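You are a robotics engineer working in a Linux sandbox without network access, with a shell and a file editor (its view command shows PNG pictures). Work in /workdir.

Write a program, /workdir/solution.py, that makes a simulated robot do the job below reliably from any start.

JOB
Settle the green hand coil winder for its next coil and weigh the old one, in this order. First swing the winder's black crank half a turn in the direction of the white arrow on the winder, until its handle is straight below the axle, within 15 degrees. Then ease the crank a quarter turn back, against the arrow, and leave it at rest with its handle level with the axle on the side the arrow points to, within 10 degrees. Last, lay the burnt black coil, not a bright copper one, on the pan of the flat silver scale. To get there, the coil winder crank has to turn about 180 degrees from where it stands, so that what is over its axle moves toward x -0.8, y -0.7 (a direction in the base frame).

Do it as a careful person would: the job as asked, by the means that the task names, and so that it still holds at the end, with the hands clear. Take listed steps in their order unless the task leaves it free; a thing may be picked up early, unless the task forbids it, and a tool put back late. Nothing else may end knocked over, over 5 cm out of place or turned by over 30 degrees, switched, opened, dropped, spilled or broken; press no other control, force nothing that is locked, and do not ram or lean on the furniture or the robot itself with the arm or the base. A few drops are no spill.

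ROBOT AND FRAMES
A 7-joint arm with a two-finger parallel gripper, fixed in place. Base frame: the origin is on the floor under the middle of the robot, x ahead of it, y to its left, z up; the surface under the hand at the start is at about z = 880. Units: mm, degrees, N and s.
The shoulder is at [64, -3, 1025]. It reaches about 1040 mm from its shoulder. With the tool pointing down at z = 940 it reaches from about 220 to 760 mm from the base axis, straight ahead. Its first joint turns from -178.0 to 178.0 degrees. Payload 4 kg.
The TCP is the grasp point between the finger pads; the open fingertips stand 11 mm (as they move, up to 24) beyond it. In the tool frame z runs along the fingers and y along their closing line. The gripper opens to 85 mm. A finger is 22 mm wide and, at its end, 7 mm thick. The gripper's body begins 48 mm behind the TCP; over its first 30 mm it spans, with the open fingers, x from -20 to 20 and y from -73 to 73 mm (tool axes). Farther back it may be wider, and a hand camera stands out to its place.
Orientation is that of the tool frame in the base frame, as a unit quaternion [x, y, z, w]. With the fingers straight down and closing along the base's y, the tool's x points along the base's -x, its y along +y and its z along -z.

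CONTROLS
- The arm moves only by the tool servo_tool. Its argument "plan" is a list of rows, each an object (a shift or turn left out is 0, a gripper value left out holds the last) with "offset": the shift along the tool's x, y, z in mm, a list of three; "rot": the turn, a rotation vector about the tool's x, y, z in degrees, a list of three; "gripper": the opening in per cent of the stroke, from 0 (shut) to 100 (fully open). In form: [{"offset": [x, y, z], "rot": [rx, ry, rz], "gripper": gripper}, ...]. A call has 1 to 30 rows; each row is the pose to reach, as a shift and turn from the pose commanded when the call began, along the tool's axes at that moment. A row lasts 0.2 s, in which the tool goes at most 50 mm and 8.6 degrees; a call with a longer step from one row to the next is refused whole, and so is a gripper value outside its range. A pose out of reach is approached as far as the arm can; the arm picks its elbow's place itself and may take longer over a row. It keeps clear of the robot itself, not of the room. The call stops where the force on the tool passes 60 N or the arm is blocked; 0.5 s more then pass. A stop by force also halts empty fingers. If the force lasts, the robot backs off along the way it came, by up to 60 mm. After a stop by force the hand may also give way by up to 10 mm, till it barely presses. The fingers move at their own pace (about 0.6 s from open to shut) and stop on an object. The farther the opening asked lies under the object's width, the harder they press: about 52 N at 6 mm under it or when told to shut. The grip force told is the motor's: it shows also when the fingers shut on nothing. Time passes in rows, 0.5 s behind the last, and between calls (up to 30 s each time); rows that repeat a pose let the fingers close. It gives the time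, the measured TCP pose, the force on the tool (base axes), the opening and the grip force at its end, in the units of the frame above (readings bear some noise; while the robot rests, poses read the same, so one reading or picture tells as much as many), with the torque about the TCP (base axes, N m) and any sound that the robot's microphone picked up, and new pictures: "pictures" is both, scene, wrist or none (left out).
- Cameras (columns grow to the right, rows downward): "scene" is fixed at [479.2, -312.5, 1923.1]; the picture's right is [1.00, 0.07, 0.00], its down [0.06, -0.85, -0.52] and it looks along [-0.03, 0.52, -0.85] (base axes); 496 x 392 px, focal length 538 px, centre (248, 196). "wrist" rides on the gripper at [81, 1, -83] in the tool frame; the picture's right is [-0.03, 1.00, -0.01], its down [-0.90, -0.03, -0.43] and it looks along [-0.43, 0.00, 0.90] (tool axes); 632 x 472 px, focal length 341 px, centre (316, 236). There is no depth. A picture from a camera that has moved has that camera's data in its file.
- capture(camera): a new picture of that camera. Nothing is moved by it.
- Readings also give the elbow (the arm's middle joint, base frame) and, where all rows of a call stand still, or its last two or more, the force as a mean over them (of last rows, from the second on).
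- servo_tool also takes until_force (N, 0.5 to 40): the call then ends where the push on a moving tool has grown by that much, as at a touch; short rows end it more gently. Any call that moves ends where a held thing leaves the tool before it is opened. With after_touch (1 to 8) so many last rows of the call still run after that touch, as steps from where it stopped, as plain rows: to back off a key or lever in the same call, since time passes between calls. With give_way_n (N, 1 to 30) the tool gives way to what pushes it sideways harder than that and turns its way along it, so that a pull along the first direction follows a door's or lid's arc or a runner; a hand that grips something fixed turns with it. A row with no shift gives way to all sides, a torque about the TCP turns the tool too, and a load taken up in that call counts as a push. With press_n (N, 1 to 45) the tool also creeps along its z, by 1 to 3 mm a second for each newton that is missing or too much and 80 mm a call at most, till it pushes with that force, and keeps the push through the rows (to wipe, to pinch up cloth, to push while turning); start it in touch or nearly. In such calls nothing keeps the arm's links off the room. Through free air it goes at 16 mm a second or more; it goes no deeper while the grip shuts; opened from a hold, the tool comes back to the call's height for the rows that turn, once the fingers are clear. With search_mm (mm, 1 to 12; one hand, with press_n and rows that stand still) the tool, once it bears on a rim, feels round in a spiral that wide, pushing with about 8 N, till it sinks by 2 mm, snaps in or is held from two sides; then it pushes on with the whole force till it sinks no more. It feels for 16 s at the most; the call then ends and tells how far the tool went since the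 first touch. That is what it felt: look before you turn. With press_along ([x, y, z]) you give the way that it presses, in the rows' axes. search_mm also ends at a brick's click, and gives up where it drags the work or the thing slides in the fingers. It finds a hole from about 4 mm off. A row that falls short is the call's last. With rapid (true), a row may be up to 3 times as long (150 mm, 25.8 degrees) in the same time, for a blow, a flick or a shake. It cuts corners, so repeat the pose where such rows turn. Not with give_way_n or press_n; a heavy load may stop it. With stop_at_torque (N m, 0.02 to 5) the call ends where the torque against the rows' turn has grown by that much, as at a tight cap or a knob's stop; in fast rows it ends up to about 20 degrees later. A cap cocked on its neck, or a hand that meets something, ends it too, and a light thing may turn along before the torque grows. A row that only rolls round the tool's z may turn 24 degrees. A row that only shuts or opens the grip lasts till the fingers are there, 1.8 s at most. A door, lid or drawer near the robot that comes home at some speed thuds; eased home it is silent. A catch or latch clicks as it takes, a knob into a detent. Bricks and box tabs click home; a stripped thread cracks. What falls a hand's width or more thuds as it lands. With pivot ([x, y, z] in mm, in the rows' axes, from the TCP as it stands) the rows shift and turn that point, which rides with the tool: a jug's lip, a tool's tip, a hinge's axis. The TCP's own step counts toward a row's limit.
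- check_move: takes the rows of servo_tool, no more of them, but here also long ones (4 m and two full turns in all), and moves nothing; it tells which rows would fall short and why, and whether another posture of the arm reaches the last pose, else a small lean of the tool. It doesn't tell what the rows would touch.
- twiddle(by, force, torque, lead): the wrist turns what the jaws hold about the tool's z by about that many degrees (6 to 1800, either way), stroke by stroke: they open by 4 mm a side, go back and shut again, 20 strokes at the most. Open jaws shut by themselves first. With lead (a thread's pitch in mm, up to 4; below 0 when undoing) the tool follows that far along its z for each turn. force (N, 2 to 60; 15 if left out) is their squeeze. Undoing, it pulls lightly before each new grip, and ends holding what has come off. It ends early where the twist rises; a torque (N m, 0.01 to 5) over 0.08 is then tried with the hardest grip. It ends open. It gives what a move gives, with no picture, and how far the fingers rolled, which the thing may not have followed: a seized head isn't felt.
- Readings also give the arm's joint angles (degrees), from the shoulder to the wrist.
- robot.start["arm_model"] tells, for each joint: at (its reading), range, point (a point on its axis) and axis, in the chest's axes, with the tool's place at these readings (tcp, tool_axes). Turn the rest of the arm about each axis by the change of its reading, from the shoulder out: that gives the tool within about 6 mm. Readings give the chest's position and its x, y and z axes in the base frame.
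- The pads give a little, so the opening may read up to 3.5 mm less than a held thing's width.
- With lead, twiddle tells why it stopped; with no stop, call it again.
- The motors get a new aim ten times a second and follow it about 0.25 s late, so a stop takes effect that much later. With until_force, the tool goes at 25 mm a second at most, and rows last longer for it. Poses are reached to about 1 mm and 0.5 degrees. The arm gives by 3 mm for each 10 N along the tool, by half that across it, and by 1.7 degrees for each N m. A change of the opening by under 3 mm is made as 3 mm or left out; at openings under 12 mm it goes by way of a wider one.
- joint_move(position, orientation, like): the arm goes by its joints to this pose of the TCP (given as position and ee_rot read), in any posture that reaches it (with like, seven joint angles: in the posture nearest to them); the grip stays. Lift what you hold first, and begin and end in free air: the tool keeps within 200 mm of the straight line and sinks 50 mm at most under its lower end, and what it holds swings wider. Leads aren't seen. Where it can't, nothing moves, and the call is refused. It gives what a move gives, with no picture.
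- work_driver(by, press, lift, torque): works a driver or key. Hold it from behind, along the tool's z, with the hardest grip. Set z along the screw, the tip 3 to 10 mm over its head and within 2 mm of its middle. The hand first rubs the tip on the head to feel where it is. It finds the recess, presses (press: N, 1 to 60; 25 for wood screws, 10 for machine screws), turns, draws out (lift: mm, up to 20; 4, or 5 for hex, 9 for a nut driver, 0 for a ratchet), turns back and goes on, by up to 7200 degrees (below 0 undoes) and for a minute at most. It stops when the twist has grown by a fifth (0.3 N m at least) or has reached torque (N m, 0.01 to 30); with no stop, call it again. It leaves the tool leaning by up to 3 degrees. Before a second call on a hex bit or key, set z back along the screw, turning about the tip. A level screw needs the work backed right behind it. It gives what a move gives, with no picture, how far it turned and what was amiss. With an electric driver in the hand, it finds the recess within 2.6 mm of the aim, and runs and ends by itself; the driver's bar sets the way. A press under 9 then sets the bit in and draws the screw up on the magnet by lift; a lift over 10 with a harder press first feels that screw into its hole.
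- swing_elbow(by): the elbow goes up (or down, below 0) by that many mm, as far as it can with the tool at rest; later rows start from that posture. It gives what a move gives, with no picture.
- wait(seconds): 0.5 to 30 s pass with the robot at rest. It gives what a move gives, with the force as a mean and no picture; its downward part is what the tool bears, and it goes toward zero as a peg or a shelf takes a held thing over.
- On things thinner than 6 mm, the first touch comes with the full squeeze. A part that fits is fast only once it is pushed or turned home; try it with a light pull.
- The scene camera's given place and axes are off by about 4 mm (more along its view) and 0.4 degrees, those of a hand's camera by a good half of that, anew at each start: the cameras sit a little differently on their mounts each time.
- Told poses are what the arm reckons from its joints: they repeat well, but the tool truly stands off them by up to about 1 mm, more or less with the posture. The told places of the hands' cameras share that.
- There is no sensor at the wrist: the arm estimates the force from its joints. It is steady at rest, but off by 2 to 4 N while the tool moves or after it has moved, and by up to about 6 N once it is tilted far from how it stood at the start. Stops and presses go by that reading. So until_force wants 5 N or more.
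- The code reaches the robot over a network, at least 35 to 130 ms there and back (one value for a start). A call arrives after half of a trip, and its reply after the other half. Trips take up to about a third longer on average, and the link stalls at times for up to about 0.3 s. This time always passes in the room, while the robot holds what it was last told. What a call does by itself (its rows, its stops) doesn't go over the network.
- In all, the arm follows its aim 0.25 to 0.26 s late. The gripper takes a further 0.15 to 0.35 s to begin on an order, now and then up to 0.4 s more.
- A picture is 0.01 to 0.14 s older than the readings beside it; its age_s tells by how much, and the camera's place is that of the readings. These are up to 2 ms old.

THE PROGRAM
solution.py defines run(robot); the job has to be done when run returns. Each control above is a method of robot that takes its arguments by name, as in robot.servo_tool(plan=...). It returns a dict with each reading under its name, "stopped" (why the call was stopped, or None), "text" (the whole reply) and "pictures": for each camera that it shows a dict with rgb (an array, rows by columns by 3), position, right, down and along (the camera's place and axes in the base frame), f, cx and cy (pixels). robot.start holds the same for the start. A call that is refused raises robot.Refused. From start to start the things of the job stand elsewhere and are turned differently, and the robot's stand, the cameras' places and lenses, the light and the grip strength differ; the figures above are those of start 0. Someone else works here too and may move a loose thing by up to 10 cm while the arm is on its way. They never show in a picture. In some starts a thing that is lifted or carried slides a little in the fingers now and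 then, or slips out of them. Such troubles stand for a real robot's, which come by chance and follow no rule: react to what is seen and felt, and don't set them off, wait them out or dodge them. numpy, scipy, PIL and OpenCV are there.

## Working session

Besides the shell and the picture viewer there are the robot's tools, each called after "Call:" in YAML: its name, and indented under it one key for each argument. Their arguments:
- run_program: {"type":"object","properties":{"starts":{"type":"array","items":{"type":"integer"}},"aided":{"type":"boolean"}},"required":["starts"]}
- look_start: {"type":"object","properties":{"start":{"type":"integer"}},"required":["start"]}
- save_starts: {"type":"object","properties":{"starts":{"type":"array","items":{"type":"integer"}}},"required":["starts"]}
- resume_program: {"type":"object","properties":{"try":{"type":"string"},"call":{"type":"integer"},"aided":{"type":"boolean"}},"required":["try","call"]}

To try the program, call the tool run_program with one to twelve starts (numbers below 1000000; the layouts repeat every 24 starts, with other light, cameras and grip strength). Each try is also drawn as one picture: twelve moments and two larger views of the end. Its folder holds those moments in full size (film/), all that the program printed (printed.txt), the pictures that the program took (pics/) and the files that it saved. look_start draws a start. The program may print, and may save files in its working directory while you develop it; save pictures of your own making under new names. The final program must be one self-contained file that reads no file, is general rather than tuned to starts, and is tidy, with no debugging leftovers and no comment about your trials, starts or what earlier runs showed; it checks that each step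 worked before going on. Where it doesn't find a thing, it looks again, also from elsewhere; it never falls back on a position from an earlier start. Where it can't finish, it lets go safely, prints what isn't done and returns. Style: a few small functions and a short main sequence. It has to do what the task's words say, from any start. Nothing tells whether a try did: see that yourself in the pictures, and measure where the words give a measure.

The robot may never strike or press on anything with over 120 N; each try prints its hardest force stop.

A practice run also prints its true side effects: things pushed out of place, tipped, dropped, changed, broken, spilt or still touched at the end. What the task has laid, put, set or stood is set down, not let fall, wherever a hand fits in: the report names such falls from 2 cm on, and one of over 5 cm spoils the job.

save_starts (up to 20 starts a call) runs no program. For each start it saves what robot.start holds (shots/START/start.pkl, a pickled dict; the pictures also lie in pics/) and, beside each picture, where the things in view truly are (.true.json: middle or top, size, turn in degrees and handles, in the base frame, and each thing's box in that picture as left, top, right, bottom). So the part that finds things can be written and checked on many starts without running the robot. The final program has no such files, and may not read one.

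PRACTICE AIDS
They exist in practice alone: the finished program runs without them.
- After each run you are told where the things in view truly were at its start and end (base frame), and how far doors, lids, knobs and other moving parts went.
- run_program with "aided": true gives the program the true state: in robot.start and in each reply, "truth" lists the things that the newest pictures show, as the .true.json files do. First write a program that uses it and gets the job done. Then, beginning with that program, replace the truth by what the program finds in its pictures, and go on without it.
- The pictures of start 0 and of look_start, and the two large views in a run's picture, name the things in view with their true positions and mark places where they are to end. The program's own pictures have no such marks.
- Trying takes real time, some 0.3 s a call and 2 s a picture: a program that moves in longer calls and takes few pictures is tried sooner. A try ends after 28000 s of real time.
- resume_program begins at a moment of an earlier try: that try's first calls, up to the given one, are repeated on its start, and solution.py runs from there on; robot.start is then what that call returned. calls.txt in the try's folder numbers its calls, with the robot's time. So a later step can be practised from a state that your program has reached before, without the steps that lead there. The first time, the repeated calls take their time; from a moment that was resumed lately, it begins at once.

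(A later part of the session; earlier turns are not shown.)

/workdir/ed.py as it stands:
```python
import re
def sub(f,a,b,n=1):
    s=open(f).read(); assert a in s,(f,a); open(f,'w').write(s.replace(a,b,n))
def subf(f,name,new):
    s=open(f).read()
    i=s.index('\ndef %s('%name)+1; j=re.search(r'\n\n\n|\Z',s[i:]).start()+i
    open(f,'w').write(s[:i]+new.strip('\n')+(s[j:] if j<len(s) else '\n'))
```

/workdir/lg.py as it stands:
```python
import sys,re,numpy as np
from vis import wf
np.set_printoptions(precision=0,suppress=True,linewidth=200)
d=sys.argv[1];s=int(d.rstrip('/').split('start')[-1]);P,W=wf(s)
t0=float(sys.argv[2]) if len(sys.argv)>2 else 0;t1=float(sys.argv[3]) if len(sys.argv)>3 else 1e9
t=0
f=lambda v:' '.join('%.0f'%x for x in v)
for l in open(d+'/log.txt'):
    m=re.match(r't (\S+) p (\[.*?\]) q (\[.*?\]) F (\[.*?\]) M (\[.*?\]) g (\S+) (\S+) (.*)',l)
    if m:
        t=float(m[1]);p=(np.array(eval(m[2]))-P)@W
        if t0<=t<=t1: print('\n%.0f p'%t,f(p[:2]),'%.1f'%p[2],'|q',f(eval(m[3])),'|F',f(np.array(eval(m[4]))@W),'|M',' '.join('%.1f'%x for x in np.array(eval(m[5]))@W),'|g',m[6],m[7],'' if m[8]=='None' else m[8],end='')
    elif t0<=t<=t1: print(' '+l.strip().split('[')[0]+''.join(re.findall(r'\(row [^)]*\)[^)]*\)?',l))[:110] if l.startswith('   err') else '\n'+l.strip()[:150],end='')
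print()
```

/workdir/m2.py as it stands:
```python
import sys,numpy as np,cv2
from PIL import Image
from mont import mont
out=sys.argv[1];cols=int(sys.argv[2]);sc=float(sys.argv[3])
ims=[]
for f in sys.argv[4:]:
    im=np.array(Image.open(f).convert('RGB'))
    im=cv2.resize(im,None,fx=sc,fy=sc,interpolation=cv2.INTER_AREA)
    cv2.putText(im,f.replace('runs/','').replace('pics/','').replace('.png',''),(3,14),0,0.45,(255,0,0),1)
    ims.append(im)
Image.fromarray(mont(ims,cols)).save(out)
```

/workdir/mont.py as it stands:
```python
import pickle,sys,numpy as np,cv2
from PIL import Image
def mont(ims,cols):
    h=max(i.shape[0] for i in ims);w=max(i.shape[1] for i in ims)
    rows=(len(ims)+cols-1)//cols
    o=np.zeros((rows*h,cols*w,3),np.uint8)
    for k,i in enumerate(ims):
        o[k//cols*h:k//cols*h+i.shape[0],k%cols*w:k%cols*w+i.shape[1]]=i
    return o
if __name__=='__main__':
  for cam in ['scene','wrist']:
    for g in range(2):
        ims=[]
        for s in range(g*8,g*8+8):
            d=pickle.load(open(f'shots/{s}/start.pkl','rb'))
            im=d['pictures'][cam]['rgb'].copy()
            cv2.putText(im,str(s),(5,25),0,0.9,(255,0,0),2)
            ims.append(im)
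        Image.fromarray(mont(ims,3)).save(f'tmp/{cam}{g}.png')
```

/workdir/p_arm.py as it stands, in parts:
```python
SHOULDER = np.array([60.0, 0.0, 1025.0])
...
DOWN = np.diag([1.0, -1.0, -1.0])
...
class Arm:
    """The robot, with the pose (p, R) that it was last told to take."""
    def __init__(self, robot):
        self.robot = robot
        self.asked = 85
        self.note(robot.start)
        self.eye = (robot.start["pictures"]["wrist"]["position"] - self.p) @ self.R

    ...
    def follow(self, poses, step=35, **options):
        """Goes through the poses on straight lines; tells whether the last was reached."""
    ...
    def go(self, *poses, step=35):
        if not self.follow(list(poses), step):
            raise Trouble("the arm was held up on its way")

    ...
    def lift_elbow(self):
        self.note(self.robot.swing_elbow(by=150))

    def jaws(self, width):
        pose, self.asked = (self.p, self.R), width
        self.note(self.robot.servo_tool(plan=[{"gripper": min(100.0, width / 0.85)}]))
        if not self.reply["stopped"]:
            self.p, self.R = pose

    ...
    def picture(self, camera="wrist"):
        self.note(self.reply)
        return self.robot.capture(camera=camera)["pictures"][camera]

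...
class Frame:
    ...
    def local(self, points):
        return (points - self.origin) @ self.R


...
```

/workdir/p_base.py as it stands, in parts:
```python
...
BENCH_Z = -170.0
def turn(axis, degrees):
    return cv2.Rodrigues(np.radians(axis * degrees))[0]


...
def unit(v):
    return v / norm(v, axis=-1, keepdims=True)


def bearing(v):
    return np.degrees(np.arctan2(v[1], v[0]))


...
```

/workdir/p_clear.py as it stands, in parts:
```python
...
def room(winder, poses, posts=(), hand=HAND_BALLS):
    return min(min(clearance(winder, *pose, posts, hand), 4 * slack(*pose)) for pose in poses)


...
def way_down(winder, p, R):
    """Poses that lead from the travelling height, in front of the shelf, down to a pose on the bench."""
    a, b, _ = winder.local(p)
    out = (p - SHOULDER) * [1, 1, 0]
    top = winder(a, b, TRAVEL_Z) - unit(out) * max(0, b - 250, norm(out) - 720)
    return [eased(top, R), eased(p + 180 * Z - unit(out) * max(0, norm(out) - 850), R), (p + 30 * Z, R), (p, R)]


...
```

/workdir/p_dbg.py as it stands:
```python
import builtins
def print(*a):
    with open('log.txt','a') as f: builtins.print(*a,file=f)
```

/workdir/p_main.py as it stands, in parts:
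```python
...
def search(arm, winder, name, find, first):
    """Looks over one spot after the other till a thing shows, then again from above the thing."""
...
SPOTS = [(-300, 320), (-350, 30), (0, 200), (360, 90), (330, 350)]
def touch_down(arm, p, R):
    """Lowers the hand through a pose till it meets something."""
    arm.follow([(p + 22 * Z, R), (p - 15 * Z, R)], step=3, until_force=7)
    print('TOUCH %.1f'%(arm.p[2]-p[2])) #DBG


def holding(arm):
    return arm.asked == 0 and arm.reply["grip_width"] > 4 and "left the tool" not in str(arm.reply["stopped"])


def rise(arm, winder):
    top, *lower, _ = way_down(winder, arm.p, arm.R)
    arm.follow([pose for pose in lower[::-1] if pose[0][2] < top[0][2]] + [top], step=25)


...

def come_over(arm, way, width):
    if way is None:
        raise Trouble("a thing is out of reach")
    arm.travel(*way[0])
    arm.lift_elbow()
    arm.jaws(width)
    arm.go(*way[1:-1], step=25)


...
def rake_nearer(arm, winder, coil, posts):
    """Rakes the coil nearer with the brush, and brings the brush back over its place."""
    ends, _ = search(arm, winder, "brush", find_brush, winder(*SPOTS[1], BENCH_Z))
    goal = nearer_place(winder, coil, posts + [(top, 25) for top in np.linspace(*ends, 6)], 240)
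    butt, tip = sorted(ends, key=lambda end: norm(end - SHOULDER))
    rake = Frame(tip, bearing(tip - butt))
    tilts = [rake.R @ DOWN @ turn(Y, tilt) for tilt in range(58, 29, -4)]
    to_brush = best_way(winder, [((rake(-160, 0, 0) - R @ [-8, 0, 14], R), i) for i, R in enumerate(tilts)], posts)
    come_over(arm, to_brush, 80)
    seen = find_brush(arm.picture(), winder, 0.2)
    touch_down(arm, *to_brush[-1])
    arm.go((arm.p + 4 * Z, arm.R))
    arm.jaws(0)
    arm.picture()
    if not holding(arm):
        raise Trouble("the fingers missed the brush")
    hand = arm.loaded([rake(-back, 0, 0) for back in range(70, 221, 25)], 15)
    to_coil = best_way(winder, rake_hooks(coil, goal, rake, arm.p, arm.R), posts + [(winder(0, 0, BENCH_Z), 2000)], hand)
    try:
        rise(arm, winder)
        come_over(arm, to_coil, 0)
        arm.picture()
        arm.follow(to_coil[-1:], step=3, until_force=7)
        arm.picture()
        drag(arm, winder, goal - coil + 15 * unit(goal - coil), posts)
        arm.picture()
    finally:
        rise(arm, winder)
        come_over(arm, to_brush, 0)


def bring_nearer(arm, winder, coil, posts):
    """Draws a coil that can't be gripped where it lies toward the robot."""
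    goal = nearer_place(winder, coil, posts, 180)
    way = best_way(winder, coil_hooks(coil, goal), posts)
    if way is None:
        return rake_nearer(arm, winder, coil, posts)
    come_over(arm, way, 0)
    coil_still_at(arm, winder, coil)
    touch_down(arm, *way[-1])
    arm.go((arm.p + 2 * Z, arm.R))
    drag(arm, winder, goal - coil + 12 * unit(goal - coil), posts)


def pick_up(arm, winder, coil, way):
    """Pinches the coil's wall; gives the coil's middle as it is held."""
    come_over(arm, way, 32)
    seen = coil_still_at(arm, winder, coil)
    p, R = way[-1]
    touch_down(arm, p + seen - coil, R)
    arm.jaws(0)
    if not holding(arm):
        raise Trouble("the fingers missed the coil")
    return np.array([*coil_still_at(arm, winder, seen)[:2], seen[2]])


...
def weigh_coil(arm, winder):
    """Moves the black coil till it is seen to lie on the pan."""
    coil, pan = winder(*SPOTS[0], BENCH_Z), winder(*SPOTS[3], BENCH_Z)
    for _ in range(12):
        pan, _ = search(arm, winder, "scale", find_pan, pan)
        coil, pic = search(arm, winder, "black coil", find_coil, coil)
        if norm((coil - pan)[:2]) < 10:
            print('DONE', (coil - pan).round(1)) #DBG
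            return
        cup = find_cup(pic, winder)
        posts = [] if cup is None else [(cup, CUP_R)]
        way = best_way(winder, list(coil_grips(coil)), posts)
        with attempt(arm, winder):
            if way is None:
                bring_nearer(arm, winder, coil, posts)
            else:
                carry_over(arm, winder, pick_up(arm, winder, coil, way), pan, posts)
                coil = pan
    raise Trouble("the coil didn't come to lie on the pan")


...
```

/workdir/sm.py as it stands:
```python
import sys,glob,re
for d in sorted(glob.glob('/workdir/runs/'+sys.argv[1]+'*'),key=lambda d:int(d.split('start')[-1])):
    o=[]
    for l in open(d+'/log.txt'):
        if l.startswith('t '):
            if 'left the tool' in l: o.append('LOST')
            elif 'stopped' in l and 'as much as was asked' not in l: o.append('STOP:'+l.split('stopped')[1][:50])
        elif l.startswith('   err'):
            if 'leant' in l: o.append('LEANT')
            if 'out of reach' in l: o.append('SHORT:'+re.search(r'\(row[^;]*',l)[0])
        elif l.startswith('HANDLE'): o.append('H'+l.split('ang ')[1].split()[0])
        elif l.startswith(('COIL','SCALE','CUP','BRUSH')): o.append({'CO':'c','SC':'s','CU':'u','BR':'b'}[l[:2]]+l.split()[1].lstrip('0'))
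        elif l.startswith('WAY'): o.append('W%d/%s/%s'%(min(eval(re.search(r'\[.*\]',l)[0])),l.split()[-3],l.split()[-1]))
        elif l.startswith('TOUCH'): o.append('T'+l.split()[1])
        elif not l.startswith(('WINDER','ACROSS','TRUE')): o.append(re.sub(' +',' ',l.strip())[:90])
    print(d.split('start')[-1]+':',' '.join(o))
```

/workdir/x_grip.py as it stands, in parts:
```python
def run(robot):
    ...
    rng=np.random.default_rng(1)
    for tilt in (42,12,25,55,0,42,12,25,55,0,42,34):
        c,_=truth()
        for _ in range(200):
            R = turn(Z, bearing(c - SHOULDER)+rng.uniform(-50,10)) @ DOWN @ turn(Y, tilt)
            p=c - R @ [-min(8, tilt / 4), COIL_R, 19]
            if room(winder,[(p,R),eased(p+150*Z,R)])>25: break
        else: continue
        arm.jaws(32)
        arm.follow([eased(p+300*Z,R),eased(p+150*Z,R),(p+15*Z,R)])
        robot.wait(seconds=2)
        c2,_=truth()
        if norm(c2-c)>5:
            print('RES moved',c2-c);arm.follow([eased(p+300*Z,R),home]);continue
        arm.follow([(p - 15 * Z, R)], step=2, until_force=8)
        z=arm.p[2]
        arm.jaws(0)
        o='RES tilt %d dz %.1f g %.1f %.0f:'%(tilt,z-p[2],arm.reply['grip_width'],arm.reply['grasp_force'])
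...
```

Call:
run_program:
  starts: [4]

```text
start 4: the program ran to its end; ended at 530 s after 317 calls; force stops 0; side effects: varnish brush tipped; varnish brush was pushed out of place; varnish brush was dropped, not set down; picture: runs/021_start4/film.png
truly, at the start (base frame, mm): coil winder crank middle [534.0, 364.0, 1054.0], turned to 0.0 degrees (shut 0.0, open 360.0); burnt black coil middle [888.0, 747.0, 883.0], turned 115.0 degrees; wire scale pan top [618.0, -43.0, 895.0], turned -77.0 degrees; turn counter hand middle [499.0, 263.0, 1091.0], turned to 0.0 degrees (shut 0.0, open 360.0); wire scale tare button middle [530.0, -120.0, 897.0], slid to -0.0 (shut 0.0, open 2.0); wire scale middle [601.0, -47.0, 886.0], turned -77.0 degrees
truly, at the end (base frame, mm): coil winder crank middle [527.0, 363.0, 1048.0], turned to 89.6 degrees (shut 0.0, open 360.0); burnt black coil middle [888.0, 747.0, 883.0], turned 115.0 degrees; wire scale pan top [618.0, -43.0, 895.0], turned -77.0 degrees; wound copper coil middle [892.0, 7.0, 883.0], turned 162.0 degrees; wire scale middle [601.0, -47.0, 886.0], turned -77.0 degrees; wound copper coil middle [898.0, -131.0, 883.0], turned 43.0 degrees; wound copper coil middle [900.0, 140.0, 883.0], turned 119.0 degrees
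truly, parts that move: coil winder crank turns from 0 (shut) to 360 (open) degrees: 0 at the start, 0 to 178.6 on the way, 89.6 at the end; turn counter hand turns from 0 (shut) to 360 (open) degrees: 0 at the start, 0 to 1.8 on the way, 0.9 at the end; wire scale tare button slides from 0 (shut) to 2 (open) mm: -0 at the start, -0 to -0 on the way, -0 at the end; winder wire reel turns from 0 (shut) to 360 (open) degrees: 0 at the start, 0 to 178.6 on the way, 89.6 at the end; left side bench drawer slides from 0 (shut) to 415 (open) mm: 0 at the start, 0 to 0 on the way, 0 at the end
```

```bash
cd /workdir && python3 sm.py 021 | cut -c1-900; python3 lg.py runs/021_start4 105 160 | cut -c1-190; python3 m2.py tmp/a.png 3 0.75 $(ls runs/021_start4/pics/*wrist.png | sed -n 14,22p)
```

```text
4: H-0.9 H179.1 H179.4 H89.1 s.81 c.72 c.73 u.62 W-40/12/-3 W-40/20/-50 b.82 W37/58/-59 b.45 T-5.1 W33/70/135 LOST DRAG [-197. 76. -61.] [35, 42, 34, 19, 5, -11, -28, -35, -30] s.82 c.74 u.64 W-40/12/-3 W-40/20/-50 b.83 W40/58/-59 b.45 T-5.1 W34/70/135 LOST NOTE heard: thud, thud Attempt broken off: the arm was held up on its way. s.83 c.73 u.63 W-40/12/-3 W-40/20/-50 b.85 b.90 W24/30/-16 b.55 T-7.2 W12/90/166 LOST NOTE heard: thud Attempt broken off: a thing is out of reach. s.82 c.74 u.66 W-40/12/-3 W-40/20/-50 b.41 b.25 b.41 b.26 b.40 b.35 Attempt broken off: the brush is nowhere to be seen. s.83 c.74 u.66 W-40/12/-3 W-40/20/-50 b.41 b.26 b.40 b.29 b.41 b.35 Attempt broken off: the brush is nowhere to be seen. s.83 c.73 u.67 W-40/12/-3 W-40/20/-50 b.40 b.24 b.41 b.24 b.41 b.35 Attempt broken off: the brush is nowhere to be seen. s.82 c.73 u.65 W-40/12/-3 W-40/20/-50 b.40 b.25 b.41 b.2

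105 p -182 126 188.9 |q 23 38 -44 40 37 65 -14 |F -1 1 -0 |M -0.1 -0.2 0.0 |g 85.2 0.1  err 1.0 0.2 
105 p -182 126 188.9 |q 23 38 -44 40 37 65 -14 |F -1 1 -0 |M -0.1 -0.2 0.0 |g 85.2 0.1 
COIL 0.72 [-444.  390. -164.]
107 p -258 131 195.8 |q 27 39 -42 45 40 50 -18 |F -1 1 -1 |M 0.0 -0.1 0.1 |g 85.2 0.1  err 1.2 0.3 
107 p -258 131 195.8 |q 27 39 -42 45 40 50 -18 |F -1 1 -1 |M 0.0 -0.1 0.1 |g 85.2 0.1 
COIL 0.73 [-444.  388. -164.]
CUP 0.62 [-528.  140.  -80.] 45.0
WAY room [40, 39, -40, -40] tilt 12 yaw -3
WAY room [50, 33, -40, -40] tilt 20 yaw -50
110 p -266 -55 195.2 |q 40 37 -45 30 35 90 -10 |F 0 2 -0 |M -0.2 0.2 0.2 |g 85.2 0.1  err 1.4 0.1 
110 p -266 -55 195.2 |q 40 37 -45 30 35 90 -10 |F 0 2 -0 |M -0.2 0.2 0.2 |g 85.2 0.1 
BRUSH 0.82 [-377.   11. -158.] 179
WAY room [37, 113, 146, 139] tilt 58 yaw -59
113 p -354 -72 178.0 |q 77 52 -15 19 70 94 -69 |F -1 1 -1 |M -0.0 -0.3 -0.0 |g 85.2 0.1  err 0.9 0.2 
114 p -354 -73 177.8 |q 77 52 -15 19 70 94 -69 |F -1 1 -1 |M -0.1 -0.3 0.1 |g 85.2 0.1 
115 p -354 -73 177.8 |q 77 52 -15 19 70 94 -69 |F -1 1 -1 |M -0.1 -0.3 0.1 |g 80.4 0.0 
118 p -384 -50 -118.2 |q 73 64 -14 51 75 74 -107 |F -1 1 -0 |M -0.1 -0.0 0.0 |g 80.4 0.1  err 1.3 0.2 
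118 p -384 -50 -118.2 |q 73 64 -14 51 75 74 -107 |F -1 1 -0 |M -0.1 -0.0 0.0 |g 80.4 0.1 
BRUSH 0.45 [-379.   15. -158.] 179
123 p -384 -51 -154.2 |q 74 66 -12 52 75 72 -111 |F -1 2 0 |M -0.1 -0.2 -0.2 |g 80.4 0.6 stopped in row 16: the force on the tool changed by as much as was asked; the commanded pose now lies
TOUCH -5.1
124 p -384 -51 -150.9 |q 74 66 -13 52 75 73 -111 |F -1 2 -2 |M -0.0 -0.0 -0.1 |g 80.4 0.1  err 0.8 0.1 
126 p -384 -51 -149.7 |q 73 66 -13 52 75 72 -111 |F -1 1 0 |M 0.2 -0.3 -0.1 |g 50.7 83.0 
126 p -384 -51 -149.7 |q 73 66 -13 52 75 72 -111 |F -1 1 0 |M 0.2 -0.3 -0.1 |g 50.7 83.0 
WAY room [75, 97, 37, 33] tilt 70 yaw 135
127 p -384 -51 -77.5 |q 73 60 -13 49 72 76 -103 |F -3 2 -1 |M -0.0 -0.1 -0.3 |g 8.1 2.7 stopped in row 5: the held thing left the tool; the commanded pose is now the measured one err 258.8 0
132 p -213 69 179.0 |q 47 25 -17 80 82 46 45 |F -1 2 -1 |M -0.1 -0.3 -0.1 |g 0.0 67.0  err 0.5 0.3 
133 p -213 69 178.8 |q 47 25 -17 80 83 46 45 |F -1 2 -1 |M -0.1 -0.4 -0.1 |g 0.0 66.4 
134 p -213 69 178.8 |q 47 25 -17 80 83 46 45 |F -1 2 -1 |M -0.1 -0.4 -0.1 |g 0.0 67.0 
137 p -362 266 -31.1 |q 50 74 -15 20 78 42 63 |F -1 2 -0 |M -0.1 -0.2 -0.1 |g 0.0 66.8  err 0.9 0.2 
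137 p -362 266 -31.1 |q 50 74 -15 20 78 42 63 |F -1 2 -0 |M -0.1 -0.2 -0.1 |g 0.0 66.8 
140 p -362 267 -62.1 |q 50 76 -13 22 80 40 58 |F -2 3 0 |M -0.1 -0.2 -0.1 |g 0.0 66.1  err 1.1 0.1 
140 p -362 267 -62.1 |q 50 76 -13 22 80 40 58 |F -2 3 0 |M -0.1 -0.2 -0.1 |g 0.0 66.1 
DRAG [-197.   76.  -61.] [35, 42, 34, 19, 5, -11, -28, -35, -30]
143 p -286 177 -61.8 |q 53 54 -2 70 105 37 14 |F -1 2 -1 |M -0.0 -0.3 0.0 |g 0.0 67.1  err 0.9 0.3 
143 p -286 177 -61.8 |q 53 54 -2 70 105 37 14 |F -1 2 -1 |M -0.0 -0.3 0.0 |g 0.0 67.1 
147 p -211 72 179.3 |q 49 25 -13 80 81 44 46 |F -0 3 -0 |M -0.3 -0.3 0.1 |g 0.0 66.5  err 2.3 0.0 
151 p -357 -72 177.0 |q 79 54 -6 15 62 94 -67 |F -2 2 -1 |M -0.1 -0.1 -0.1 |g 0.0 66.9  err 3.7 0.6 
152 p -357 -73 177.5 |q 78 54 -6 15 62 94 -67 |F -2 2 -0 |M -0.1 -0.3 -0.2 |g 0.0 66.4 
153 p -357 -73 177.5 |q 78 54 -6 15 62 94 -67 |F -2 2 -0 |M -0.1 -0.3 -0.2 |g 0.0 66.9 
156 p -385 -51 -117.9 |q 76 63 -5 50 68 71 -106 |F -1 2 0 |M -0.2 -0.1 -0.1 |g 0.0 66.8  err 1.8 0.3 
158 p -385 -51 -118.6 |q 76 63 -6 50 68 71 -106 |F -2 2 -0 |M -0.1 -0.1 -0.1 |g 30.0 0.0 
```

View /workdir/tmp/a.png

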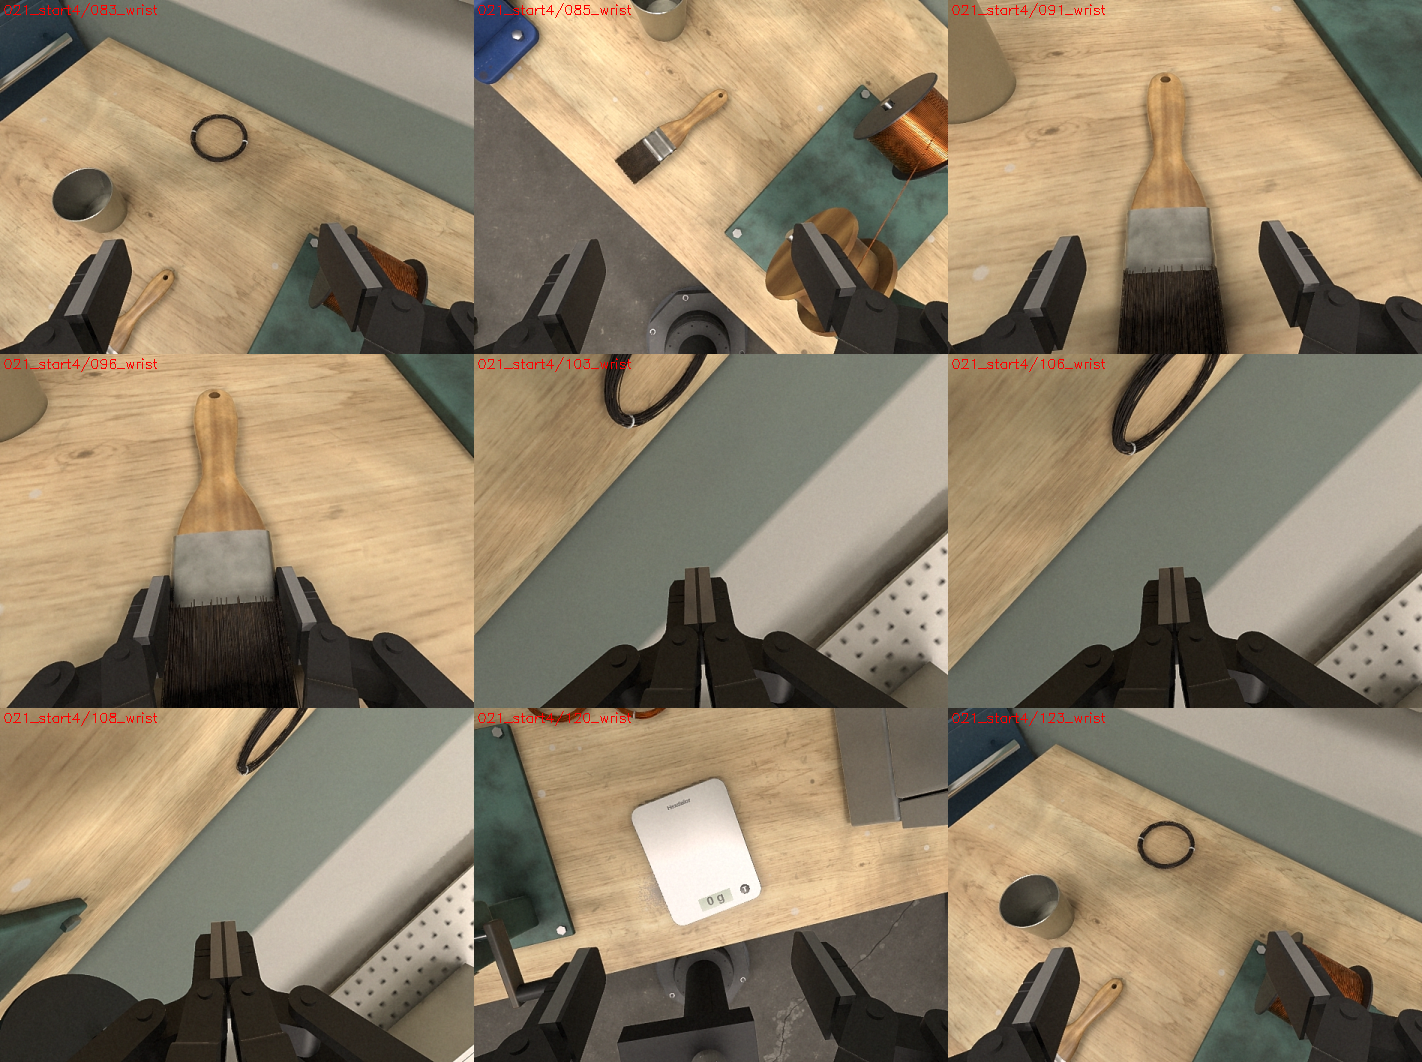

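```bash
cd /workdir && grep WINDER runs/021_start4/log.txt; sed -n 83,88p runs/021_start4/calls.txt | cut -c1-100; cat > x_rake.py <<'E'
def run(robot):
    arm=Arm(robot)
    winder=Frame(np.array(WO),WY)
    for back,tilt,up in ((147,58,2),(147,46,3),(135,58,2),(115,58,3),(160,58,2)):
        ends,_=search(arm, winder, "brush", find_brush, winder(*SPOTS[1], BENCH_Z))
        butt, tip = sorted(ends, key=lambda end: norm(end - SHOULDER))
        rake = Frame(tip, bearing(tip - butt))
        R=rake.R @ DOWN @ turn(Y, tilt)
        way=way_down(winder,rake(-back, 0, 0) - R @ [-8, 0, 14], R)
        come_over(arm,way,70)
        touch_down(arm,*way[-1])
        arm.go((arm.p+up*Z,arm.R))
        arm.jaws(0)
        p=arm.p
        for h in (0,15,35):
            arm.follow([(p+h*Z,R)],step=8)
            arm.picture()
            print('X',back,tilt,h,arm.reply['grip_width'])
        arm.follow([(p,R)],step=8)
        arm.jaws(75)
        rise(arm,winder)
E
cat > mkx.sh <<'E'
cd /workdir; cat p_dbg.py p_base.py p_arm.py p_clear.py p_find.py p_main.py $1 > solution.py
grep WINDER runs/$2/log.txt | sed -E 's/WINDER (\[.*\]) (.*)/WO,WY=\1,\2/' >> solution.py; python3 -c "import solution"
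E
sh mkx.sh x_rake.py 021_start4
```

```text
WINDER [540.6, 266.4, 1046.6] -84.63395072026893
83 137.2 s capture
84 139.8 s servo_tool
85 139.9 s capture
86 142.9 s servo_tool
87 143.0 s capture
88 146.6 s servo_tool
```

Call:
resume_program:
  try: "021_start4"
  call: 85

```text
start 4: the program ran to its end; ended at 279 s after 90 calls; force stops 0; side effects: none; picture: runs/022_start4/film.png
truly, at the start (base frame, mm): coil winder crank middle [534.0, 364.0, 1054.0], turned to 0.0 degrees (shut 0.0, open 360.0); burnt black coil middle [888.0, 747.0, 883.0], turned 115.0 degrees; wire scale pan top [618.0, -43.0, 895.0], turned -77.0 degrees; turn counter hand middle [499.0, 263.0, 1091.0], turned to 0.0 degrees (shut 0.0, open 360.0); wire scale tare button middle [530.0, -120.0, 897.0], slid to -0.0 (shut 0.0, open 2.0); wire scale middle [601.0, -47.0, 886.0], turned -77.0 degrees
truly, at the end (base frame, mm): coil winder crank middle [527.0, 363.0, 1048.0], turned to 89.6 degrees (shut 0.0, open 360.0); burnt black coil middle [888.0, 747.0, 883.0], turned 115.0 degrees; varnish brush middle [519.0, 637.0, 886.0], turned -179.0 degrees; tin varnish cup middle [633.0, 808.0, 923.0], turned 86.0 degrees
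truly, parts that move: coil winder crank turns from 0 (shut) to 360 (open) degrees: 0 at the start, 0 to 178.6 on the way, 89.6 at the end; turn counter hand turns from 0 (shut) to 360 (open) degrees: 0 at the start, 0 to 1.8 on the way, 0.9 at the end; wire scale tare button slides from 0 (shut) to 2 (open) mm: -0 at the start, -0 to -0 on the way, -0 at the end; winder wire reel turns from 0 (shut) to 360 (open) degrees: 0 at the start, 0 to 178.6 on the way, 89.6 at the end; left side bench drawer slides from 0 (shut) to 415 (open) mm: 0 at the start, 0 to 0 on the way, 0 at the end
```

```bash
cd /workdir && python3 sm.py 022 | cut -c1-900; python3 m2.py tmp/a.png 6 0.42 $(ls runs/022_start4/pics/*wrist.png | tail -20 | awk 'NR%4!=1')
```

```text
4: b.82 T-3.4 X 147 58 0 51.3 X 147 58 15 51.3 X 147 58 35 51.3 b.84 T-3.6 X 147 46 0 51.3 X 147 46 15 51.3 X 147 46 35 51.3 b.85 T-3.3 X 135 58 0 51.3 X 135 58 15 51.3 X 135 58 35 51.3 b.84 T-3.3 X 115 58 0 50.4 X 115 58 15 50.4 X 115 58 35 50.4 b.82 T-3.2 X 160 58 0 51.3 X 160 58 15 51.3 X 160 58 35 51.3
```

View /workdir/tmp/a.png

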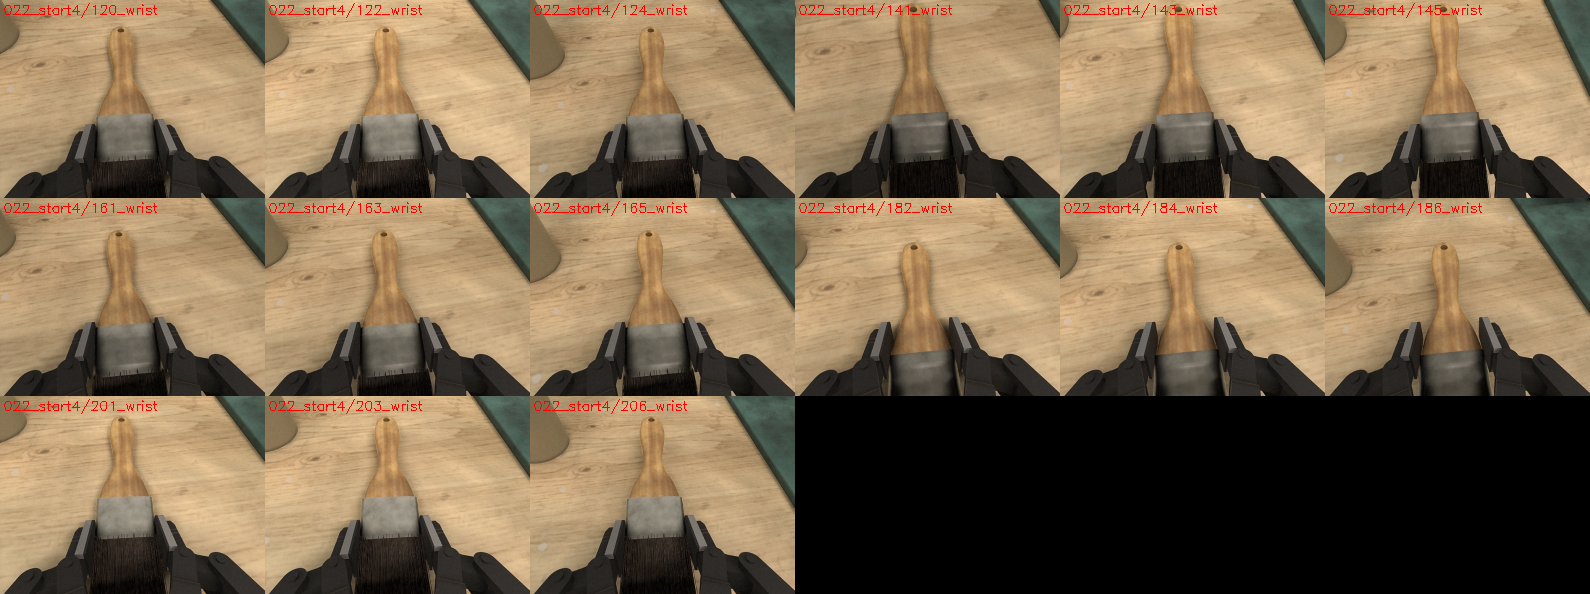

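```bash
cd /workdir && python3 - <<'E'
from ed import *
subf('p_main.py','drag','''
def drag(arm, winder, tip, goal, posts):
    """Slides a tip that stands in the coil over the bench; the hand rises about it on the way."""
    shift = (goal - tip) * [1, 1, 0]
    shift += 35 * unit(shift)
    rises = {part: turn(np.cross(shift, Z), part / 10) for part in np.linspace(0, 1, 24)}
    track = [(tip + part * shift + T @ (arm.p - tip), T @ arm.R) for part, T in rises.items()]
    print('DRAG',winder.local(goal).round(),[round(room(winder,[t],posts)) for t in track[::3]]) #DBG
    arm.follow(list(takewhile(lambda pose: room(winder, [pose], posts) > 10, track)))
''')
sub('p_main.py','rake(-160, 0, 0)','rake(-147, 0, 0)')
sub('p_main.py','to_brush, 80','to_brush, 70')
sub('p_main.py','arm.p + 4 * Z','arm.p + 2 * Z')
sub('p_main.py','drag(arm, winder, goal - coil + 15 * unit(goal - coil), posts)','drag(arm, winder, coil + 14 * unit(goal - coil), goal, posts)')
sub('p_main.py','drag(arm, winder, goal - coil + 12 * unit(goal - coil), posts)','drag(arm, winder, arm.p + arm.R @ [-11, 0, 24], goal, posts)')
E
cat > x_rake.py <<'E'
def run(robot):
    arm=Arm(robot)
    winder=Frame(np.array(WO),WY)
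    weigh_coil(arm,winder)
E
sed -i 's/for _ in range(12):/for _ in range(5):/' p_main.py; sh mkx.sh x_rake.py 021_start4
```

```text
(no output)
```

Call:
resume_program:
  try: "021_start4"
  call: 85

```text
start 4: the program crashed; ended at 266 s after 71 calls; force stops 0; side effects: varnish brush tipped; varnish brush was pushed out of place; picture: runs/023_start4/film.png
truly, at the start (base frame, mm): coil winder crank middle [534.0, 364.0, 1054.0], turned to 0.0 degrees (shut 0.0, open 360.0); burnt black coil middle [888.0, 747.0, 883.0], turned 115.0 degrees; wire scale pan top [618.0, -43.0, 895.0], turned -77.0 degrees; turn counter hand middle [499.0, 263.0, 1091.0], turned to 0.0 degrees (shut 0.0, open 360.0); wire scale tare button middle [530.0, -120.0, 897.0], slid to -0.0 (shut 0.0, open 2.0); wire scale middle [601.0, -47.0, 886.0], turned -77.0 degrees
truly, at the end (base frame, mm): coil winder crank middle [527.0, 363.0, 1048.0], turned to 89.6 degrees (shut 0.0, open 360.0); burnt black coil middle [888.0, 747.0, 883.0], turned 115.0 degrees; wire scale pan top [618.0, -43.0, 895.0], turned -77.0 degrees; winder wire reel middle [771.0, 408.0, 978.0], turned to 89.6 degrees (shut 0.0, open 360.0); varnish brush middle [697.0, 608.0, 885.0], turned -103.0 degrees
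truly, parts that move: coil winder crank turns from 0 (shut) to 360 (open) degrees: 0 at the start, 0 to 89.6 on the way, 89.6 at the end; turn counter hand turns from 0 (shut) to 360 (open) degrees: 0 at the start, 0 to 0 on the way, 0 at the end; wire scale tare button slides from 0 (shut) to 2 (open) mm: -0 at the start, -0 to -0 on the way, -0 at the end; winder wire reel turns from 0 (shut) to 360 (open) degrees: 89.6 at the start, 89.6 to 89.6 on the way, 89.6 at the end; left side bench drawer slides from 0 (shut) to 415 (open) mm: 0 at the start, 0 to 0 on the way, 0 at the end
Traceback (most recent call last):
  File "solution.py", line 762, in run
    weigh_coil(arm,winder)
    ~~~~~~~~~~^^^^^^^^^^^^
  File "solution.py", line 743, in weigh_coil
    raise Trouble("the coil didn't come to lie on the pan")
<run_path>.Trouble: the coil didn't come to lie on the pan
```

```bash
cd /workdir && python3 sm.py 023 | cut -c1-500; python3 lg.py runs/023_start4 130 160 | cut -c1-170 | grep -A8 TOUCH; grep DRAG runs/023_start4/log.txt; python3 m2.py tmp/a.png 3 0.6 $(ls runs/023_start4/pics/*wrist.png | sed -n '6,8p;13,15p')
```

```text
4: s.70 c.72 c.74 u.70 W-40/12/-3 W-40/20/-50 b.82 W51/58/-58 b.36 T-3.1 W25/74/139 LOST NOTE heard: thud Attempt broken off: the arm was held up on its way. s.83 c.73 u.68 W-40/12/-3 W-40/20/-50 b.82 b.86 W-9/34/32 Attempt broken off: a thing is out of reach. s.83 c.71 u.73 W-40/12/-3 W-40/20/-50 b.83 b.85 W-9/34/32 Attempt broken off: a thing is out of reach. s.82 c.73 u.71 W-40/12/-3 W-40/20/-50 b.81 b.85 W-9/34/32 Attempt broken off: a thing is out of reach. s.82 c.72 u.70 W-40/12/-3 W-40/20
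```

View /workdir/tmp/a.png

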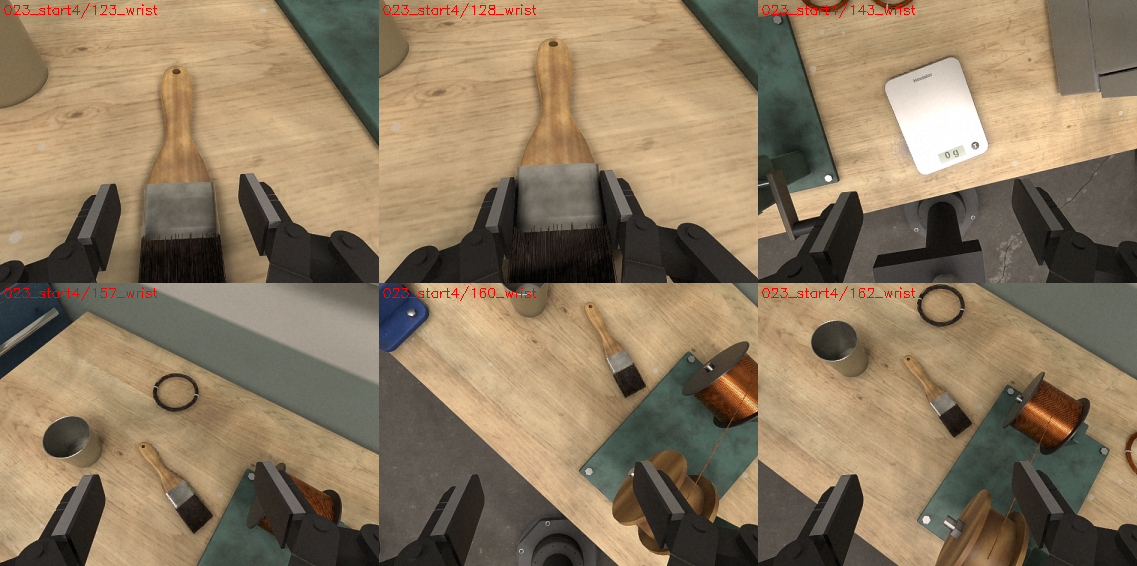

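```bash
cd /workdir && python3 lg.py runs/023_start4 | cut -c1-190 | grep -A12 TOUCH;  python3 lg.py runs/021_start4 | cut -c1-190 | grep -B4 "left the"; grep -c "left the" runs/*/log.txt | grep -v ":0"
```

```text
TOUCH -3.1
168 p -379 -37 -150.4 |q 84 65 18 53 48 59 -103 |F -2 1 -1 |M -0.1 -0.4 -0.0 |g 69.9 0.1  err 0.4 0.1 
170 p -379 -37 -149.9 |q 84 65 18 53 48 59 -103 |F -2 2 2 |M -0.0 -0.4 0.1 |g 51.3 83.2 
170 p -379 -37 -149.9 |q 84 65 18 53 48 59 -103 |F -2 2 2 |M -0.0 -0.4 0.1 |g 51.3 83.2 
WAY room [73, 77, 31, 25] tilt 74 yaw 139
174 p -345 -63 177.0 |q 81 49 16 24 43 87 -68 |F -2 1 -2 |M -0.0 -0.4 -0.1 |g 51.3 82.8  err 2.3 0.2 
179 p -218 63 177.9 |q 70 25 15 85 84 36 24 |F -1 2 0 |M -0.2 -0.2 0.1 |g 0.0 40.5 stopped in row 21: the held thing left the tool; the commanded pose is now the measured one
NOTE heard: thud err 8.1 7.1 
180 p -218 63 178.4 |q 70 25 15 85 83 37 25 |F -1 2 -0 |M -0.1 -0.3 0.2 |g 0.0 66.9  err 0.3 0.2 
184 p -346 -63 178.3 |q 81 50 15 22 43 89 -67 |F -1 2 -2 |M 0.1 -0.2 -0.1 |g 0.0 66.5  err 0.3 0.3 
185 p -346 -62 178.5 |q 81 50 15 22 43 88 -67 |F -1 2 -1 |M 0.1 -0.2 -0.1 |g 0.0 66.1 
186 p -346 -62 178.6 |q 81 50 15 22 43 88 -67 |F -1 2 -1 |M 0.1 -0.2 -0.1 |g 0.0 66.4 
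189 p -380 -38 -119.0 |q 84 63 19 52 47 60 -100 |F -2 1 -0 |M 0.0 -0.4 -0.1 |g 0.0 66.7  err 1.2 0.3 
124 p -384 -51 -150.9 |q 74 66 -13 52 75 73 -111 |F -1 2 -2 |M -0.0 -0.0 -0.1 |g 80.4 0.1  err 0.8 0.1 
126 p -384 -51 -149.7 |q 73 66 -13 52 75 72 -111 |F -1 1 0 |M 0.2 -0.3 -0.1 |g 50.7 83.0 
126 p -384 -51 -149.7 |q 73 66 -13 52 75 72 -111 |F -1 1 0 |M 0.2 -0.3 -0.1 |g 50.7 83.0 
WAY room [75, 97, 37, 33] tilt 70 yaw 135
127 p -384 -51 -77.5 |q 73 60 -13 49 72 76 -103 |F -3 2 -1 |M -0.0 -0.1 -0.3 |g 8.1 2.7 stopped in row 5: the held thing left the tool; the commanded pose is now the measured one err 258.8 0
--
192 p -380 -51 -149.4 |q 84 64 17 54 49 60 -104 |F -2 2 2 |M 0.0 -0.2 -0.1 |g 51.3 83.8 
192 p -380 -51 -149.4 |q 84 64 17 54 49 60 -104 |F -2 2 2 |M 0.0 -0.2 -0.1 |g 51.3 83.8 
WAY room [75, 98, 34, 34] tilt 70 yaw 135
197 p -353 -71 176.7 |q 81 52 15 19 43 90 -67 |F -1 2 -2 |M -0.1 -0.1 0.1 |g 51.3 82.9  err 2.0 0.1 
201 p -227 54 177.9 |q 68 26 10 79 73 43 32 |F -0 3 -1 |M -0.1 -0.1 0.2 |g 0.0 53.1 stopped in row 20: the held thing left the tool; the commanded pose is now the measured one
--
244 p -275 147 -150.0 |q 51 60 15 43 -5 49 -18 |F 0 1 1 |M -0.1 0.0 0.1 |g 80.4 0.2  err 0.7 0.5 
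246 p -274 148 -147.3 |q 51 60 16 43 -4 49 -18 |F 0 1 3 |M -0.1 -0.3 -0.2 |g 51.6 82.2 
246 p -274 148 -147.3 |q 51 60 16 43 -4 49 -18 |F 0 1 3 |M -0.1 -0.3 -0.2 |g 51.6 82.2 
WAY room [12, 44, 16, 14] tilt 90 yaw 166
251 p -214 68 176.6 |q 49 44 15 16 -3 90 -16 |F -1 2 -0 |M -0.4 -0.1 0.0 |g 0.0 44.4 stopped in row 17: the held thing left the tool; the commanded pose is now the measured one
runs/006_start11/log.txt:1
runs/011_start0/log.txt:1
runs/011_start11/log.txt:1
runs/012_start11/log.txt:1
runs/013_start11/log.txt:1
runs/016_start59/log.txt:2
runs/019_start1/log.txt:2
runs/021_start4/log.txt:3
runs/023_start4/log.txt:1
```

```bash
cd /workdir && cat > x_rake2.py <<'E'
def run(robot):
    arm=Arm(robot)
    winder=Frame(np.array(WO),WY)
    for back,tilt,wd in ((147,58,48),(147,58,0)):
        ends,_=search(arm, winder, "brush", find_brush, winder(*SPOTS[1], BENCH_Z))
        butt, tip = sorted(ends, key=lambda end: norm(end - SHOULDER))
        rake = Frame(tip, bearing(tip - butt))
        R=rake.R @ DOWN @ turn(Y, tilt)
        way=way_down(winder,rake(-back, 0, 0) - R @ [-8, 0, 14], R)
        come_over(arm,way,70)
        touch_down(arm,*way[-1])
        arm.go((arm.p+1*Z,arm.R))
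        arm.jaws(wd)
        p=arm.p
        arm.follow([(p+200*Z,R)],step=25)
        for h in (0,45,75,100,120,135,150,150,75):
            arm.follow([(p+200*Z,turn(rake.R[:,0],-h)@R)])
            arm.picture()
            print('X',h,arm.reply['grip_width'],arm.reply['grasp_force'])
        arm.follow([(p+200*Z,R),(p+20*Z,R),(p,R)],step=20)
        arm.jaws(75)
        rise(arm,winder)
E
sh mkx.sh x_rake2.py 021_start4
```

```text
(no output)
```

Call:
resume_program:
  try: "021_start4"
  call: 85

```text
start 4: the program ran to its end; ended at 219 s after 62 calls; force stops 0; side effects: none; picture: runs/024_start4/film.png
truly, at the start (base frame, mm): coil winder crank middle [534.0, 364.0, 1054.0], turned to 0.0 degrees (shut 0.0, open 360.0); burnt black coil middle [888.0, 747.0, 883.0], turned 115.0 degrees; wire scale pan top [618.0, -43.0, 895.0], turned -77.0 degrees; turn counter hand middle [499.0, 263.0, 1091.0], turned to 0.0 degrees (shut 0.0, open 360.0); wire scale tare button middle [530.0, -120.0, 897.0], slid to -0.0 (shut 0.0, open 2.0); wire scale middle [601.0, -47.0, 886.0], turned -77.0 degrees
truly, at the end (base frame, mm): coil winder crank middle [527.0, 363.0, 1048.0], turned to 89.6 degrees (shut 0.0, open 360.0); burnt black coil middle [888.0, 747.0, 883.0], turned 115.0 degrees; varnish brush middle [516.0, 603.0, 886.0], turned -175.0 degrees; tin varnish cup middle [633.0, 808.0, 923.0], turned 86.0 degrees; winder wire reel middle [771.0, 408.0, 978.0], turned to 89.6 degrees (shut 0.0, open 360.0)
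truly, parts that move: coil winder crank turns from 0 (shut) to 360 (open) degrees: 0 at the start, 0 to 89.6 on the way, 89.6 at the end; turn counter hand turns from 0 (shut) to 360 (open) degrees: 0 at the start, 0 to 0 on the way, 0 at the end; wire scale tare button slides from 0 (shut) to 2 (open) mm: -0 at the start, -0 to -0 on the way, -0 at the end; winder wire reel turns from 0 (shut) to 360 (open) degrees: 89.6 at the start, 89.6 to 89.6 on the way, 89.6 at the end; left side bench drawer slides from 0 (shut) to 415 (open) mm: 0 at the start, 0 to 0 on the way, 0 at the end
```

```bash
cd /workdir && python3 sm.py 024 | cut -c1-1200; python3 m2.py tmp/a.png 5 0.42 $(ls runs/024_start4/pics/*wrist.png | tail -20)
```

```text
4: b.81 T-3.3 X 0 51.6 22.3 X 45 51.6 22.2 X 75 51.6 22.3 X 100 51.6 21.9 X 120 51.6 22.3 X 135 51.6 22.4 X 150 51.6 22.6 SHORT:(row 1: joint 4 at its end (1 is at the shoulder) X 150 51.6 22.3 SHORT:(row 1: joint 4 at its end (1 is at the shoulder) X 75 51.6 22.0 b.84 T-3.4 LOST X 0 0.0 59.4 X 45 0.0 59.8 X 75 0.0 59.3 X 100 0.0 59.5 X 120 0.0 59.5 X 135 0.0 59.4 X 150 0.0 59.8 SHORT:(row 1: joint 4 at its end (1 is at the shoulder) X 150 0.0 60.2 SHORT:(row 1: joint 4 at its end (1 is at the shoulder) X 75 0.0 59.8
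```

View /workdir/tmp/a.png

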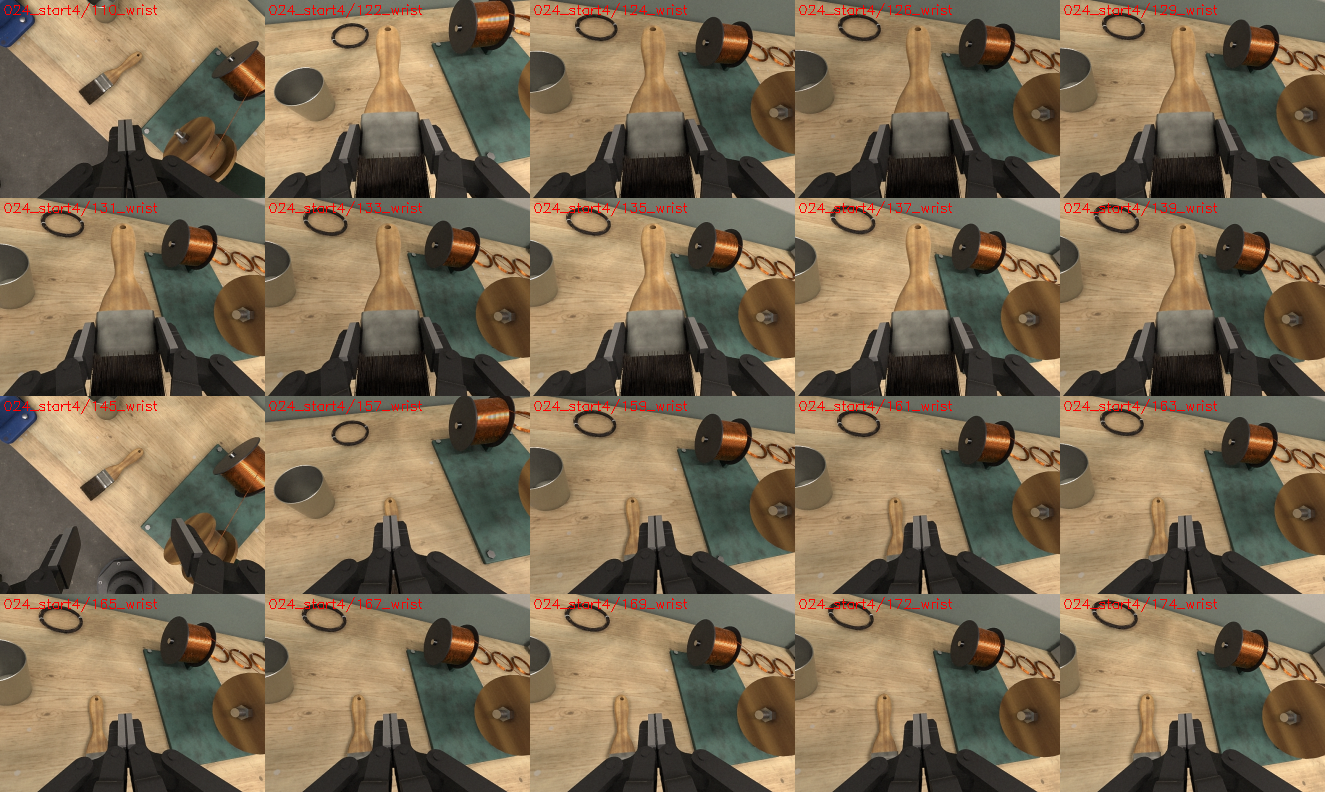

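```bash
cd /workdir && python3 - <<'E'
from ed import *
sub('p_main.py','''    arm.go((arm.p + 2 * Z, arm.R))
    arm.jaws(0)
''','''    arm.jaws(48)
''')
sub('p_main.py','return arm.asked == 0 and arm.reply["grip_width"] > 4 and','return arm.reply["grasp_force"] > 8 and arm.reply["grip_width"] > 4 and')
sub('p_main.py','to_coil, 0)','to_coil)')
sub('p_main.py','to_brush, 0)','to_brush)')
sub('p_main.py','def come_over(arm, way, width):','def come_over(arm, way):')
sub('p_main.py','''    arm.lift_elbow()
    arm.jaws(width)
''','''    arm.lift_elbow()
''')
sub('p_main.py','    come_over(arm, to_brush, 70)','    arm.jaws(70)\n    come_over(arm, to_brush)')
sub('p_main.py','    come_over(arm, way, 0)','    arm.jaws(0)\n    come_over(arm, way)')
sub('p_main.py','    come_over(arm, way, 32)','    arm.jaws(32)\n    come_over(arm, way)')
sub('p_arm.py','        self.asked = 85\n','')
sub('p_arm.py','pose, self.asked = (self.p, self.R), width','pose = self.p, self.R')
E
sed -i 's/for _ in range(5):/for _ in range(4):/' p_main.py; sh mkx.sh x_rake.py 021_start4
```

```text
(no output)
```

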